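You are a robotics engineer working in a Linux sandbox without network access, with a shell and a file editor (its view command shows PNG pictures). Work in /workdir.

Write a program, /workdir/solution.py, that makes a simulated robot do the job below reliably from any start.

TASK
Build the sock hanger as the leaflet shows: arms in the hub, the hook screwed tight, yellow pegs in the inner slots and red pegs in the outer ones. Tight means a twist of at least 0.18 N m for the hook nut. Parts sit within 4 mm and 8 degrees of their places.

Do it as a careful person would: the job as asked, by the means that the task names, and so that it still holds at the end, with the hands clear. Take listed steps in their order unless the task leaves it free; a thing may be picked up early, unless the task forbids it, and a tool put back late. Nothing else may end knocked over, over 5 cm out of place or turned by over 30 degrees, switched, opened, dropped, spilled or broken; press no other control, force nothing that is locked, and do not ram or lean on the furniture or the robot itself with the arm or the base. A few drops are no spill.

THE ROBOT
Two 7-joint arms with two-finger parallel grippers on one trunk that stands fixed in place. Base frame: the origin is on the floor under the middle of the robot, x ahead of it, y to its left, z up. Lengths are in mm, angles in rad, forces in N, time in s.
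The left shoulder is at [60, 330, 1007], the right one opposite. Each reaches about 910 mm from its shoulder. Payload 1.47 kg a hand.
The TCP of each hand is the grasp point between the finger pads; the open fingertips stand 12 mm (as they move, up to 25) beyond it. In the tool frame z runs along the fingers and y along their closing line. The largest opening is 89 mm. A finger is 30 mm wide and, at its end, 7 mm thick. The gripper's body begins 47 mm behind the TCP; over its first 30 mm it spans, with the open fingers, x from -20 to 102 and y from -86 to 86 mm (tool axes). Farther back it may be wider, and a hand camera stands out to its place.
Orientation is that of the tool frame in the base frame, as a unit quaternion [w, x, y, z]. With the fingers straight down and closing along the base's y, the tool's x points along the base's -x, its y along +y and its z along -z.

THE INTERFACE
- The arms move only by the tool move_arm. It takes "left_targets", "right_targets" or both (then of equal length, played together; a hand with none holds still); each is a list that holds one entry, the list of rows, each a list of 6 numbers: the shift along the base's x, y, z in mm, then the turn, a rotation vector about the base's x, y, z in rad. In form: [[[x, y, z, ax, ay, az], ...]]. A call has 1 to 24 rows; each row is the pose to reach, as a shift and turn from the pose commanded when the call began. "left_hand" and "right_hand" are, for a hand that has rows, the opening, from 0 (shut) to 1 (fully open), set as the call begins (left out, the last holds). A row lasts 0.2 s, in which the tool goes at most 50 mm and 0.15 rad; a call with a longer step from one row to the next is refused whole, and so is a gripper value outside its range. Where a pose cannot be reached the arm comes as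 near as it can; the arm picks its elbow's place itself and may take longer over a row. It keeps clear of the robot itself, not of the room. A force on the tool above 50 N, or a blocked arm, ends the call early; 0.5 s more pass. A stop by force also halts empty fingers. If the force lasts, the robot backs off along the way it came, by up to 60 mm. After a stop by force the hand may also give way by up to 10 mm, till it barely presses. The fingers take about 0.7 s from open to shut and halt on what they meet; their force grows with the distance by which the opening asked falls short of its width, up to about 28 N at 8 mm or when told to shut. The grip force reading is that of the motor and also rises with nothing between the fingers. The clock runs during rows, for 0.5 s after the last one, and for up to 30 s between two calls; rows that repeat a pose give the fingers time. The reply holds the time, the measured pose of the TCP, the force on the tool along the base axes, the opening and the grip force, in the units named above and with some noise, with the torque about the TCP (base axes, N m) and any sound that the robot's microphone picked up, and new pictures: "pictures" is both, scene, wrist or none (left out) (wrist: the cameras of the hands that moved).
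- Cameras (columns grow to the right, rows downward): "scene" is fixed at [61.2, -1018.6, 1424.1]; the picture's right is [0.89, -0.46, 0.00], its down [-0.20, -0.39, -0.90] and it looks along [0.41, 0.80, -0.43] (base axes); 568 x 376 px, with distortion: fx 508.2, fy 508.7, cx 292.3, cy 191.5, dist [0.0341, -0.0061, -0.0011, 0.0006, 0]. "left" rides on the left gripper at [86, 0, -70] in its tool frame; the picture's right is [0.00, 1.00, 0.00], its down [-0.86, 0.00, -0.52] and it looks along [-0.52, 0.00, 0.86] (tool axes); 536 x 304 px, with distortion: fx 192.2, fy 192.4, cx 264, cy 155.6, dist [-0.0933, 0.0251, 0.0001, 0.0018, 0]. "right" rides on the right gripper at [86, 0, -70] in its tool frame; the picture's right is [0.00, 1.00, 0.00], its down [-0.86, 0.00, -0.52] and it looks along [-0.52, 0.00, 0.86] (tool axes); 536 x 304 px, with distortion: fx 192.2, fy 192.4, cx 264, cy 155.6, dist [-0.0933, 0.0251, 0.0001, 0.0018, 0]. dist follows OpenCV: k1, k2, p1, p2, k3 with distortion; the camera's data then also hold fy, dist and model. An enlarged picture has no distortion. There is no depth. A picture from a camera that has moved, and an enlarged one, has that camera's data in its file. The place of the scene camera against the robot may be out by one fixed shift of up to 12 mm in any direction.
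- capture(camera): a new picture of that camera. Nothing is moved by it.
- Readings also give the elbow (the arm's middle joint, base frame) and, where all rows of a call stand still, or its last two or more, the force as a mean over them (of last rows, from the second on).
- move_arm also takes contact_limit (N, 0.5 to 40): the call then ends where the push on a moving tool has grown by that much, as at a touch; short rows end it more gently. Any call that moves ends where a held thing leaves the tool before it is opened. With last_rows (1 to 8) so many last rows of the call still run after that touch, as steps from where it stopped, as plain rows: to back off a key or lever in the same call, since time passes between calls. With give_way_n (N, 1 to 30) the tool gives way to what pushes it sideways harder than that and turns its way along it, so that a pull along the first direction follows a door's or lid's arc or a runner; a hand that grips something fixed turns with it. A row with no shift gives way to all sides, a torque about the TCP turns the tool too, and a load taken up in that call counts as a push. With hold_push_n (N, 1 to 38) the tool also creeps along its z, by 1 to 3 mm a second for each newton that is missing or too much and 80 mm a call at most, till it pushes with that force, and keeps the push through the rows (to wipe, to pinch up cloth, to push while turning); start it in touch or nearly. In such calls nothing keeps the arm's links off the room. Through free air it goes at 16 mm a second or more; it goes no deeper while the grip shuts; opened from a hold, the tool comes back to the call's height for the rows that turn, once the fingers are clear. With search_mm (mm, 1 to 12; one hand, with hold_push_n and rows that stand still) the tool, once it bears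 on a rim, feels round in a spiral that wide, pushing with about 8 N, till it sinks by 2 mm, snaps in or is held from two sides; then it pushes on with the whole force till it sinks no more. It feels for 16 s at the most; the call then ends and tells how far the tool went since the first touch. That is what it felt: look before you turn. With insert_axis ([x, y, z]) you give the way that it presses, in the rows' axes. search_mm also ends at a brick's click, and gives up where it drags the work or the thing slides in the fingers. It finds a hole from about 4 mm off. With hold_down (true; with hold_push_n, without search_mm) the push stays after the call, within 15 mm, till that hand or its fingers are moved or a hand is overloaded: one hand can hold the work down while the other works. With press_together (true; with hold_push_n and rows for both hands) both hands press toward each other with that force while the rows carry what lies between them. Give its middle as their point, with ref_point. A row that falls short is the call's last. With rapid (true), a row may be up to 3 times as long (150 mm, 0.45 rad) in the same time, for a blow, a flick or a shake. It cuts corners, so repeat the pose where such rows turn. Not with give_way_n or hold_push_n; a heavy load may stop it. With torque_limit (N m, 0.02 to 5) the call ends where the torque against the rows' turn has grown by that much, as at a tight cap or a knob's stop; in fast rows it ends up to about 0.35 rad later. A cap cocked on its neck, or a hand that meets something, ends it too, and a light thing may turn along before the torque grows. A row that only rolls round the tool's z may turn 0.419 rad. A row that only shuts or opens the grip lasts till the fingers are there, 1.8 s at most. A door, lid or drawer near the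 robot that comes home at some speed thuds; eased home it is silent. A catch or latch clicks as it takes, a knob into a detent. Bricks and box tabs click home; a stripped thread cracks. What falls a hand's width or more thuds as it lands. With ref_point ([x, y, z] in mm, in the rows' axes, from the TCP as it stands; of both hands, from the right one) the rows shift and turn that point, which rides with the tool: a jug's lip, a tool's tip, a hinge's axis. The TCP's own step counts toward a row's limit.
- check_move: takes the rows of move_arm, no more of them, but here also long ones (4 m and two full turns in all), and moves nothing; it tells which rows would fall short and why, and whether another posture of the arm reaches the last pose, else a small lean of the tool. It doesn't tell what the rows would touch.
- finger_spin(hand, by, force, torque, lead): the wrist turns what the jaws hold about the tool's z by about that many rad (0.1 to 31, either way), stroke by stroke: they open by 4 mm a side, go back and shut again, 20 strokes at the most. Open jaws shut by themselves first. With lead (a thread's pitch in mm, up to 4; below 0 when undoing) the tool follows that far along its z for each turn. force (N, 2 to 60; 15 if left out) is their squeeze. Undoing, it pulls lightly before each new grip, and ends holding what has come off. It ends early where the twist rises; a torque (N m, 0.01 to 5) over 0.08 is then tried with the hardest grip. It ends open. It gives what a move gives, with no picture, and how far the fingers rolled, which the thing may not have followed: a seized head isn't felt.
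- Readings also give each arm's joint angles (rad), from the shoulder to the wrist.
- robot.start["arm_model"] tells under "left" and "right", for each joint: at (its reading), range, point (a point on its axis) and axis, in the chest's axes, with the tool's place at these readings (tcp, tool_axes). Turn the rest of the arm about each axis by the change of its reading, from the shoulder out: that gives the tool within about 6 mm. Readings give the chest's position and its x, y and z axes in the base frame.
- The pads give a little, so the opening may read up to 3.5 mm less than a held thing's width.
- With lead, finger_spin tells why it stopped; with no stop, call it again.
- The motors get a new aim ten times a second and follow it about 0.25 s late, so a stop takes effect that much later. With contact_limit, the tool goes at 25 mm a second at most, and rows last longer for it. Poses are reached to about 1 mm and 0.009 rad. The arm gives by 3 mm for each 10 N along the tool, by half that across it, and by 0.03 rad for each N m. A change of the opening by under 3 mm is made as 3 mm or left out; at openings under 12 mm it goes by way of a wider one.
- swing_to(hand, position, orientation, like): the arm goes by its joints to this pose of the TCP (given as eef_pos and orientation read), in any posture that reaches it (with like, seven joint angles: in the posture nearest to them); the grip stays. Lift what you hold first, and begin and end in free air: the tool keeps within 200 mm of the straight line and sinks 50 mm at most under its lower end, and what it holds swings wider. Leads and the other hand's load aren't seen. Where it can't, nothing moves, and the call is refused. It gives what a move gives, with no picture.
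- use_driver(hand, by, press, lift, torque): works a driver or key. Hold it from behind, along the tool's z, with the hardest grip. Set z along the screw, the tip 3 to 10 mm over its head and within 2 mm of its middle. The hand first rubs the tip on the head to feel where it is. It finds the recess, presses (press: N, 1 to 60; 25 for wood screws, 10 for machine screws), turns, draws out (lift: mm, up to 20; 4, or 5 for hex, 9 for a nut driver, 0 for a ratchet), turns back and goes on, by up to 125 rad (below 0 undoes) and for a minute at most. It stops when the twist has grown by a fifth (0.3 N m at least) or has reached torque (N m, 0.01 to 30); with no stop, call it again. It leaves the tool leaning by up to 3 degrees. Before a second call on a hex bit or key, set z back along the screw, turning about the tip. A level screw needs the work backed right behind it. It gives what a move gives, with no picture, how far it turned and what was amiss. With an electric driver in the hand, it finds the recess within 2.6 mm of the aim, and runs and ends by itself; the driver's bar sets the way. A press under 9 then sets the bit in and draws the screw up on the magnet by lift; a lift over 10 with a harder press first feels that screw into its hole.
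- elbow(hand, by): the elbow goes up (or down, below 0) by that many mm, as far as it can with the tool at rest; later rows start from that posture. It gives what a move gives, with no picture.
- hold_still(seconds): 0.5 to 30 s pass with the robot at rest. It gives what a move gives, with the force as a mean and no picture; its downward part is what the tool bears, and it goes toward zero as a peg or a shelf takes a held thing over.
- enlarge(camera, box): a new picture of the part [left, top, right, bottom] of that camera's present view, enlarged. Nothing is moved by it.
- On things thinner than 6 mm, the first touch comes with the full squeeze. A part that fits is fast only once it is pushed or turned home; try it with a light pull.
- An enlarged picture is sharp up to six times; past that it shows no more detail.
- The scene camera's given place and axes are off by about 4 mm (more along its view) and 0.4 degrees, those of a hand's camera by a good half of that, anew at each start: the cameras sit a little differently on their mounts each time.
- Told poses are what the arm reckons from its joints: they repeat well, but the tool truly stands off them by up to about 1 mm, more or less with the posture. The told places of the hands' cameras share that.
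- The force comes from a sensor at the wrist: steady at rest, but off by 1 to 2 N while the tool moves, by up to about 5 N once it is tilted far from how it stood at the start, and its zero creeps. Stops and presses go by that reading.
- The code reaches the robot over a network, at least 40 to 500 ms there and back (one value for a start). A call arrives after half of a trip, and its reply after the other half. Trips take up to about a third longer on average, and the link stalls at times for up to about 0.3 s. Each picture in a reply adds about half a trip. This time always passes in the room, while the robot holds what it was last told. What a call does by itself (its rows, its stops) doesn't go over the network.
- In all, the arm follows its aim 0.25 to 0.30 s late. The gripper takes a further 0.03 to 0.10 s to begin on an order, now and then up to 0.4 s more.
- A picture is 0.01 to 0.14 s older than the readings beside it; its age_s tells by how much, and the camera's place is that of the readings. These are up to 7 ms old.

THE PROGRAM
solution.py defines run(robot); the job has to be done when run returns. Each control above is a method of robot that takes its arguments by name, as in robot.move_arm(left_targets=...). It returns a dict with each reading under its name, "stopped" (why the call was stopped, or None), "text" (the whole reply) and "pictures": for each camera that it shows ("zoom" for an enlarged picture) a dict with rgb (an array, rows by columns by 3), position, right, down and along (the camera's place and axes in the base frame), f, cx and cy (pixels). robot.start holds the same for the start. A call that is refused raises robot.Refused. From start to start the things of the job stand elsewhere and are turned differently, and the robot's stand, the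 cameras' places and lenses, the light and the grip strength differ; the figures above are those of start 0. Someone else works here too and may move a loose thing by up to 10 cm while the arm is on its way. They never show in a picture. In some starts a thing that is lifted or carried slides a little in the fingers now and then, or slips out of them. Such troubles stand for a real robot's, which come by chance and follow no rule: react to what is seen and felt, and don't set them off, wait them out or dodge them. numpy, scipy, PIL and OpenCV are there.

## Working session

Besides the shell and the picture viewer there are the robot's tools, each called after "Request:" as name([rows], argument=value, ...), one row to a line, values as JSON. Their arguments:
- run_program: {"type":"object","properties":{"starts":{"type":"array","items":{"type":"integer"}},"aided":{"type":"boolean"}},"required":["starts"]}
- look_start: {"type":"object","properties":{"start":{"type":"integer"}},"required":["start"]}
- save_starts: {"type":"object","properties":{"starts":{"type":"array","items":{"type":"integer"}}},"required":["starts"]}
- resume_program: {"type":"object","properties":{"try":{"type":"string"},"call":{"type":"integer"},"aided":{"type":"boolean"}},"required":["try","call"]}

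Start 0 reads:
clock: 0.0
left_eef_pos: [386.2, 63.8, 1096.0]
left_orientation: [0.0, 0.0, 1.0, 0.0]
left_contact_force: [0.0, 0.0, 0.0]
left_wrist_torque: [0.0, 0.0, 0.0]
left_gripper_width: 88.8
left_grip_force: 0.1
left_joint angles: [0.579, -0.19, 0.094, 1.874, 0.017, 1.457, -2.473]
left_elbow: [53.9, 327.9, 1304.9]
right_eef_pos: [377.8, -266.9, 1111.2]
right_orientation: [0.0, 0.0, 1.0, 0.0]
right_contact_force: [0.0, 0.0, 0.0]
right_wrist_torque: [0.0, 0.0, 0.0]
right_gripper_width: 88.8
right_grip_force: 0.1
right_joint angles: [1.299, -0.761, -0.684, 2.07, -0.456, 1.693, -2.436]
right_elbow: [45.9, -505.2, 1247.1]
chest position: [0.1, -0.1, 1007.1]
chest axes: [[1.0, -0.0002, 0.0], [0.0002, 1.0, 0.0], [0.0, 0.0, 1.0]]
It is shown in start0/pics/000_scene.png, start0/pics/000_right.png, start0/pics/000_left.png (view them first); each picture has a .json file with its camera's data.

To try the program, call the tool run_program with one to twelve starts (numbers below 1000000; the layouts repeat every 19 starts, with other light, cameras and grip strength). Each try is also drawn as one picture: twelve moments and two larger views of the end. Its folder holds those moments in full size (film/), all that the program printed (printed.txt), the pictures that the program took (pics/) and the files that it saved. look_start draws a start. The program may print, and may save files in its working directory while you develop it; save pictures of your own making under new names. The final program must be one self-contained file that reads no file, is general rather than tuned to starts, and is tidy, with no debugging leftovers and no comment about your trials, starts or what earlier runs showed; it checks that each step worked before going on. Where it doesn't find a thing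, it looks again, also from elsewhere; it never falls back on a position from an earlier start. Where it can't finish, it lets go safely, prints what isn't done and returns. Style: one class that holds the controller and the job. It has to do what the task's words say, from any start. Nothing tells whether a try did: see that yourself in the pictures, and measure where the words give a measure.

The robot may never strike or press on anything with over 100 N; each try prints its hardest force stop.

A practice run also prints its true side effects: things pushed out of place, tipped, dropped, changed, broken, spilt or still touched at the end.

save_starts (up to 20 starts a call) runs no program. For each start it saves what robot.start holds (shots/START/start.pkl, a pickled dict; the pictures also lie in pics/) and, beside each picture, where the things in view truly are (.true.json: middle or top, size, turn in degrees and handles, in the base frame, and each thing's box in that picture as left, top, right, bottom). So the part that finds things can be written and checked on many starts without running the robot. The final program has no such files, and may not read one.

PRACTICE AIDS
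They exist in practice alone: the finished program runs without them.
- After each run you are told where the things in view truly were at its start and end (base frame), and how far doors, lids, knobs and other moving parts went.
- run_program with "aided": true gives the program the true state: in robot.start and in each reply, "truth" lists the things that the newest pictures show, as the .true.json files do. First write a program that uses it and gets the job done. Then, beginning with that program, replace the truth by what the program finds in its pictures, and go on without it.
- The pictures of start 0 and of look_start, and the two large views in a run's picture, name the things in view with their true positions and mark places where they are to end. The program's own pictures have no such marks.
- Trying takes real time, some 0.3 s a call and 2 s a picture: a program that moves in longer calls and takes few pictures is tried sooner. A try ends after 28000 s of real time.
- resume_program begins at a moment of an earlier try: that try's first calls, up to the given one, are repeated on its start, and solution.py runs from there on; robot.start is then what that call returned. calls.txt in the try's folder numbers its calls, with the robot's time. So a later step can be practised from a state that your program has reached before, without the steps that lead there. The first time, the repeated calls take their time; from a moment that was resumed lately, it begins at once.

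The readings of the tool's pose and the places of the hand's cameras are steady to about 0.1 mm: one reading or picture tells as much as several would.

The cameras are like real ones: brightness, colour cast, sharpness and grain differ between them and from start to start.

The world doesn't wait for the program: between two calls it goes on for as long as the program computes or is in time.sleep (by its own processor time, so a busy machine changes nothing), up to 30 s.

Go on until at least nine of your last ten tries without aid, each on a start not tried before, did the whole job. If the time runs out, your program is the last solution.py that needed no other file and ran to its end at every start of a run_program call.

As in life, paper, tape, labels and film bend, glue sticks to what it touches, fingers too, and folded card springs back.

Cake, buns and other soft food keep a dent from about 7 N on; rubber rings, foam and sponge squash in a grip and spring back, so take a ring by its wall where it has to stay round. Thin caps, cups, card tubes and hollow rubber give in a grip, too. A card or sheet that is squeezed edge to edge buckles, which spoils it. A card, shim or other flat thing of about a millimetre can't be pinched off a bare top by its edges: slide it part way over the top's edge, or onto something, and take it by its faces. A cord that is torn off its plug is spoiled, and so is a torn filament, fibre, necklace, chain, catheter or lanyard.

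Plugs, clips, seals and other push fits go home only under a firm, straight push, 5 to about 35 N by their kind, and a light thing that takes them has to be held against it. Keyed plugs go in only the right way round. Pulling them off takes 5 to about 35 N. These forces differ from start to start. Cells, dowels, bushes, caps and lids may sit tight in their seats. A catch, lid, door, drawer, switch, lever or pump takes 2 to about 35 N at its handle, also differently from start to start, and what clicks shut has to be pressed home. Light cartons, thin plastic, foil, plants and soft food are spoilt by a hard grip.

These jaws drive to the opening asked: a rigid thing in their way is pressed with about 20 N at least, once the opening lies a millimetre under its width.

```bash
cd /workdir; ls -laR . | head -50; cat start0/pics/*.json; nproc; free -g; python3 -V
```

```text
.:
total 16
drwxr-xr-x  4 agent agent 4096 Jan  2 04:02 .
drwxr-xr-x 22 root  root  4096 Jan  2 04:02 ..
drwxr-xr-x  2 agent agent 4096 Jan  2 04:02 pics
drwxr-xr-x  3 agent agent 4096 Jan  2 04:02 start0

./pics:
total 8
drwxr-xr-x 2 agent agent 4096 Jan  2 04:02 .
drwxr-xr-x 4 agent agent 4096 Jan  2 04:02 ..

./start0:
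total 12
drwxr-xr-x 3 agent agent 4096 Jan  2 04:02 .
drwxr-xr-x 4 agent agent 4096 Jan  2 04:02 ..
drwxr-xr-x 2 agent agent 4096 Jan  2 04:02 pics

./start0/pics:
total 896
drwxr-xr-x 2 agent agent   4096 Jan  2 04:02 .
drwxr-xr-x 3 agent agent   4096 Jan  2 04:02 ..
-rw-r--r-- 1 agent agent    268 Jan  1  1970 000_left.json
-rw-r--r-- 1 agent agent 282595 Jan  1  1970 000_left.png
-rw-r--r-- 1 agent agent    274 Jan  1  1970 000_right.json
-rw-r--r-- 1 agent agent 232185 Jan  1  1970 000_right.png
-rw-r--r-- 1 agent agent    276 Jan  1  1970 000_scene.json
-rw-r--r-- 1 agent agent 380554 Jan  1  1970 000_scene.png
{"position": [300.0, 64.3, 1166.3], "right": [0.0019, 1.0, -0.0002], "down": [0.856, -0.0016, 0.517], "along": [0.517, -0.0011, -0.856], "f": 192.2, "cx": 264.0, "cy": 155.6, "fy": 192.4, "dist": [-0.0933, 0.0251, 0.0001, 0.0018, 0], "model": "radial", "age_s": 0.052}{"position": [291.6, -267.7, 1181.6], "right": [0.0013, 1.0, -0.0009], "down": [0.8557, -0.0007, 0.5174], "along": [0.5174, -0.0014, -0.8557], "f": 192.2, "cx": 264.0, "cy": 155.6, "fy": 192.4, "dist": [-0.0933, 0.0251, 0.0001, 0.0018, 0], "model": "radial", "age_s": 0.037}{"position": [61.2, -1018.6, 1424.1], "right": [0.8891, -0.4576, 0.0], "down": [-0.1982, -0.3852, -0.9013], "along": [0.4125, 0.8014, -0.4332], "f": 508.2, "cx": 292.3, "cy": 191.5, "fy": 508.7, "dist": [0.0341, -0.0061, -0.0011, 0.0006, 0], "model": "radial", "age_s": 0.024}2
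               total        used        free      shared  buff/cache   available
Mem:               3           0           3           0           0           3
Swap:              0           0           0
Python 3.13.15
```

View /workdir/start0/pics/000_scene.png

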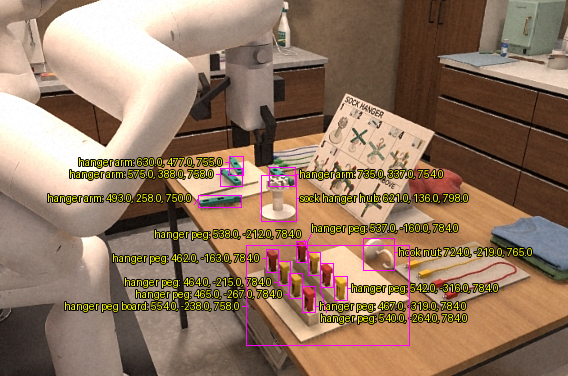

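View /workdir/start0/pics/000_right.png

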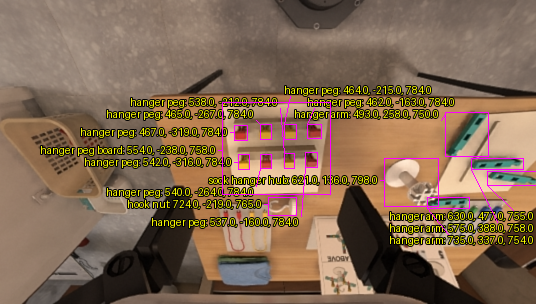

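View /workdir/start0/pics/000_left.png

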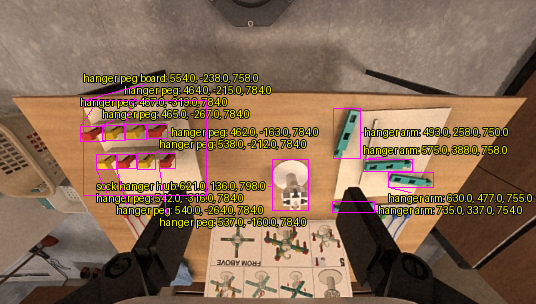

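Request:
save_starts(starts=[0,1,2,3,4,5,6,7,8,9,10,11,12,13,14,15,16,17,18])

```text
shots/0: start.pkl, pics/000_scene.true.json, pics/000_right.true.json, pics/000_left.true.json
shots/1: start.pkl, pics/000_scene.true.json, pics/000_right.true.json, pics/000_left.true.json
shots/2: start.pkl, pics/000_scene.true.json, pics/000_right.true.json, pics/000_left.true.json
shots/3: start.pkl, pics/000_scene.true.json, pics/000_right.true.json, pics/000_left.true.json
shots/4: start.pkl, pics/000_scene.true.json, pics/000_right.true.json, pics/000_left.true.json
shots/5: start.pkl, pics/000_scene.true.json, pics/000_right.true.json, pics/000_left.true.json
shots/6: start.pkl, pics/000_scene.true.json, pics/000_right.true.json, pics/000_left.true.json
shots/7: start.pkl, pics/000_scene.true.json, pics/000_right.true.json, pics/000_left.true.json
shots/8: start.pkl, pics/000_scene.true.json, pics/000_right.true.json, pics/000_left.true.json
shots/9: start.pkl, pics/000_scene.true.json, pics/000_right.true.json, pics/000_left.true.json
shots/10: start.pkl, pics/000_scene.true.json, pics/000_right.true.json, pics/000_left.true.json
shots/11: start.pkl, pics/000_scene.true.json, pics/000_right.true.json, pics/000_left.true.json
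shots/12: start.pkl, pics/000_scene.true.json, pics/000_right.true.json, pics/000_left.true.json
shots/13: start.pkl, pics/000_scene.true.json, pics/000_right.true.json, pics/000_left.true.json
shots/14: start.pkl, pics/000_scene.true.json, pics/000_right.true.json, pics/000_left.true.json
shots/15: start.pkl, pics/000_scene.true.json, pics/000_right.true.json, pics/000_left.true.json
shots/16: start.pkl, pics/000_scene.true.json, pics/000_right.true.json, pics/000_left.true.json
shots/17: start.pkl, pics/000_scene.true.json, pics/000_right.true.json, pics/000_left.true.json
shots/18: start.pkl, pics/000_scene.true.json, pics/000_right.true.json, pics/000_left.true.json
```

Request:
look_start(start=1)

```text
clock: 0.0
left_eef_pos: [373.5, 273.2, 1099.4]
left_orientation: [0.0, 0.002, 1.0, 0.0]
left_contact_force: [0.0, 0.0, 0.0]
left_wrist_torque: [0.0, 0.0, 0.0]
left_gripper_width: 88.7
left_grip_force: 0.1
left_joint angles: [0.864, -0.623, -0.468, 2.143, -0.267, 1.567, -2.67]
left_elbow: [-7.8, 446.1, 1272.2]
right_eef_pos: [387.8, -55.3, 1069.0]
right_orientation: [0.0, 0.001, 1.0, 0.0]
right_contact_force: [0.0, 0.0, 0.0]
right_wrist_torque: [0.0, 0.0, 0.0]
right_gripper_width: 88.7
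right_grip_force: 0.1
right_joint angles: [0.63, -0.175, 0.061, 1.936, 0.01, 1.381, -2.452]
right_elbow: [59.1, -327.0, 1305.1]
chest position: [-0.0, -0.1, 1007.3]
chest axes: [[1.0, -0.0002, 0.0], [0.0002, 1.0, 0.0], [0.0, 0.0, 1.0]]
pictures: runs/002_start1/pics/000_scene.png, runs/002_start1/pics/000_right.png, runs/002_start1/pics/000_left.png
```

```bash
cd /workdir; ls shots/0 shots/0/pics; cat shots/0/pics/000_scene.true.json; python3 -c "
import pickle
s=pickle.load(open('shots/0/start.pkl','rb'))
for k,v in s.items():
    if k!='pictures': print(k, v)
for k,v in s['pictures'].items(): print(k, {a:(b if a!='rgb' else b.shape) for a,b in v.items()})
"; pip list 2>/dev/null
```

```text
shots/0:
pics
start.pkl

shots/0/pics:
000_left.json
000_left.png
000_left.true.json
000_right.json
000_right.png
000_right.true.json
000_scene.json
000_scene.png
000_scene.true.json
{"time_s": 0.0, "things": [{"name": "sock hanger hub", "centre": [621.0, 136.0, 798.0], "size": [100.0, 100.0, 116.0], "yaw": -176.0, "tilt": 0, "foot_top_z": [740.0, 856.0], "box": [261, 175, 296, 221]}, {"name": "hanger arm", "centre": [493.0, 258.0, 750.0], "size": [122.0, 22.0, 20.0], "yaw": 173.0, "tilt": 0, "foot_top_z": [740.0, 760.0], "box": [198, 195, 241, 207]}, {"name": "hanger peg", "centre": [465.0, -267.0, 784.0], "size": [24.0, 16.0, 72.0], "yaw": -88.0, "tilt": 0, "foot_top_z": [748.0, 820.0], "box": [289, 273, 302, 298]}, {"name": "hanger peg", "centre": [462.0, -163.0, 784.0], "size": [24.0, 16.0, 72.0], "yaw": -88.0, "tilt": 0, "foot_top_z": [748.0, 820.0], "box": [266, 249, 278, 272]}, {"name": "hanger arm", "centre": [630.0, 477.0, 755.0], "size": [122.0, 22.0, 20.0], "yaw": -97.0, "tilt": 5, "foot_top_z": [740.0, 770.0], "box": [229, 156, 243, 175]}, {"name": "hanger peg", "centre":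 [542.0, -316.0, 784.0], "size": [24.0, 16.0, 72.0], "yaw": -88.0, "tilt": 0, "foot_top_z": [748.0, 820.0], "box": [334, 276, 347, 300]}, {"name": "hanger peg", "centre": [467.0, -319.0, 784.0], "size": [24.0, 16.0, 72.0], "yaw": -88.0, "tilt": 0, "foot_top_z": [748.0, 820.0], "box": [302, 286, 315, 312]}, {"name": "hanger arm", "centre": [575.0, 388.0, 758.0], "size": [122.0, 22.0, 20.0], "yaw": -86.0, "tilt": 0, "foot_top_z": [748.0, 768.0], "box": [220, 168, 242, 186]}, {"name": "hanger peg", "centre": [538.0, -212.0, 784.0], "size": [24.0, 16.0, 72.0], "yaw": -88.0, "tilt": 0, "foot_top_z": [748.0, 820.0], "box": [308, 252, 320, 275]}, {"name": "hanger peg", "centre": [540.0, -264.0, 784.0], "size": [24.0, 16.0, 72.0], "yaw": -88.0, "tilt": 0, "foot_top_z": [748.0, 820.0], "box": [320, 263, 333, 287]}, {"name": "hanger arm", "centre": [735.0, 337.0, 754.0], "size": [122.0, 22.0, 20.0], "yaw": 97.0, "tilt": 170, "foot_top_z": [740.0, 769.0], "box": [269, 167, 295, 186]}, {"name": "hanger peg", "centre": [464.0, -215.0, 784.0], "size": [24.0, 16.0, 72.0], "yaw": -88.0, "tilt": 0, "foot_top_z": [748.0, 820.0], "box": [278, 261, 290, 285]}, {"name": "hanger peg", "centre": [537.0, -160.0, 784.0], "size": [24.0, 16.0, 72.0], "yaw": -88.0, "tilt": 0, "foot_top_z": [748.0, 820.0], "box": [296, 241, 307, 262]}, {"name": "hook nut", "centre": [724.0, -219.0, 765.0], "size": [52.0, 52.0, 84.0], "yaw": -89.0, "tilt": 91, "foot_top_z": [738.0, 792.0], "box": [363, 238, 394, 270]}, {"name": "hanger peg board", "centre": [554.0, -238.0, 758.0], "size": [250.0, 270.0, 36.0], "yaw": -88.0, "tilt": 0, "foot_top_z": [740.0, 776.0], "box": [246, 245, 409, 345]}]}stopped None
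text clock: 0.0
left_eef_pos: [386.2, 63.8, 1096.0]
left_orientation: [0.0, 0.0, 1.0, 0.0]
left_contact_force: [0.0, 0.0, 0.0]
left_wrist_torque: [0.0, 0.0, 0.0]
left_gripper_width: 88.8
left_grip_force: 0.1
left_joint angles: [0.579, -0.19, 0.094, 1.874, 0.017, 1.457, -2.473]
left_elbow: [53.9, 327.9, 1304.9]
right_eef_pos: [377.8, -266.9, 1111.2]
right_orientation: [0.0, 0.0, 1.0, 0.0]
right_contact_force: [0.0, 0.0, 0.0]
right_wrist_torque: [0.0, 0.0, 0.0]
right_gripper_width: 88.8
right_grip_force: 0.1
right_joint angles: [1.299, -0.761, -0.684, 2.07, -0.456, 1.693, -2.436]
right_elbow: [45.9, -505.2, 1247.1]
chest position: [0.1, -0.1, 1007.1]
chest axes: [[1.0, -0.0002, 0.0], [0.0002, 1.0, 0.0], [0.0, 0.0, 1.0]]
clock 0.0
left_eef_pos [386.2, 63.8, 1096.0]
left_orientation [0.0, 0.0, 1.0, 0.0]
left_contact_force [0.0, 0.0, 0.0]
left_wrist_torque [0.0, 0.0, 0.0]
left_gripper_width 88.8
left_grip_force 0.1
left_joint angles [0.579, -0.19, 0.094, 1.874, 0.017, 1.457, -2.473]
left_elbow [53.9, 327.9, 1304.9]
right_eef_pos [377.8, -266.9, 1111.2]
right_orientation [0.0, 0.0, 1.0, 0.0]
right_contact_force [0.0, 0.0, 0.0]
right_wrist_torque [0.0, 0.0, 0.0]
right_gripper_width 88.8
right_grip_force 0.1
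right_joint angles [1.299, -0.761, -0.684, 2.07, -0.456, 1.693, -2.436]
right_elbow [45.9, -505.2, 1247.1]
chest position [0.1, -0.1, 1007.1]
chest axes [[1.0, -0.0002, 0.0], [0.0002, 1.0, 0.0], [0.0, 0.0, 1.0]]
arm_model {'left': {'at': [0.57875, -0.19111, 0.09355, 1.87483, 0.01763, 1.45787, -2.47348], 'range': [[-3.05433, 3.05433], [-2.02458, 2.05949], [-3.05433, 3.05433], [-0.05236, 3.15905], [-3.05433, 3.05433], [-1.65806, 3.10669], [-3.05433, 3.05433]], 'point': [[60.0, 330.0, 0.0], [60.0, 330.0, 0.0], [13.4, 360.4, 287.7], [53.7, 328.3, 297.6], [326.8, 110.8, 335.7], [326.8, 110.8, 335.7], [386.4, 63.8, 238.6]], 'axis': [[0.0, 0.0, -1.0], [0.547, 0.8371, 0.0], [0.159, -0.1039, -0.9818], [0.6213, 0.7834, 0.0177], [-0.7797, 0.6158, 0.1135], [0.6199, 0.7847, 0.0002], [0.0005, -0.0007, 1.0]], 'slides': [False, False, False, False, False, False, False], 'tcp': [386.3, 63.9, 88.8], 'tool_axes': [[-1.0, 0.0004, 0.0005], [0.0004, 1.0, 0.0007], [-0.0005, 0.0007, -1.0]]}, 'right': {'at': [1.29905, -0.76079, -0.68469, 2.07048, -0.45483, 1.69297, -2.43596], 'range': [[-3.05433, 3.05433], [-2.02458, 2.05949], [-3.05433, 3.05433], [-0.05236, 3.15905], [-3.05433, 3.05433], [-1.65806, 3.10669], [-3.05433, 3.05433]], 'point': [[60.0, -330.0, 0.0], [60.0, -330.0, 0.0], [5.8, -524.6, 212.2], [45.7, -505.2, 240.2], [320.1, -316.2, 351.0], [320.1, -316.2, 351.0], [377.9, -266.9, 254.0]], 'axis': [[0.0, 0.0, 1.0], [-0.9633, 0.2685, 0.0], [-0.1851, -0.6642, 0.7243], [-0.6231, 0.6492, 0.4361], [0.7557, 0.6435, 0.1217], [-0.6484, 0.7613, 0.0002], [-0.0002, 0.0, -1.0]], 'slides': [False, False, False, False, False, False, False], 'tcp': [377.9, -266.9, 104.2], 'tool_axes': [[-1.0, 0.0002, 0.0002], [0.0002, 1.0, 0.0], [-0.0002, 0.0, -1.0]]}}
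scene {'position': array([   61.2, -1018.6,  1424.1]), 'right': array([ 0.8891, -0.4576,  0.    ]), 'down': array([-0.1982, -0.3852, -0.9013]), 'along': array([ 0.4125,  0.8014, -0.4332]), 'f': 508.2, 'cx': 292.3, 'cy': 191.5, 'fy': 508.7, 'dist': array([ 0.0341, -0.0061, -0.0011,  0.0006,  0.    ]), 'model': 'radial', 'age_s': 0.024, 'rgb': (376, 568, 3)}
right {'position': array([ 291.6, -267.7, 1181.6]), 'right': array([ 1.3e-03,  1.0e+00, -9.0e-04]), 'down': array([ 8.557e-01, -7.000e-04,  5.174e-01]), 'along': array([ 0.5174, -0.0014, -0.8557]), 'f': 192.2, 'cx': 264.0, 'cy': 155.6, 'fy': 192.4, 'dist': array([-0.0933,  0.0251,  0.0001,  0.0018,  0.    ]), 'model': 'radial', 'age_s': 0.037, 'rgb': (304, 536, 3)}
left {'position': array([ 300. ,   64.3, 1166.3]), 'right': array([ 1.9e-03,  1.0e+00, -2.0e-04]), 'down': array([ 0.856 , -0.0016,  0.517 ]), 'along': array([ 0.517 , -0.0011, -0.856 ]), 'f': 192.2, 'cx': 264.0, 'cy': 155.6, 'fy': 192.4, 'dist': array([-0.0933,  0.0251,  0.0001,  0.0018,  0.    ]), 'model': 'radial', 'age_s': 0.052, 'rgb': (304, 536, 3)}
```

```bash
cd /workdir; python3 -c "
from PIL import Image
for name,rng in (('a',range(0,9)),('b',range(9,19))):
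    W=Image.new('RGB',(568*3,376*4))
    for k,i in enumerate(rng):
        W.paste(Image.open(f'shots/{i}/pics/000_scene.png'),((k%3)*568,(k//3)*376))
    W.save(f'/tmp/m_{name}.png')
"
```

```text
(no output)
```

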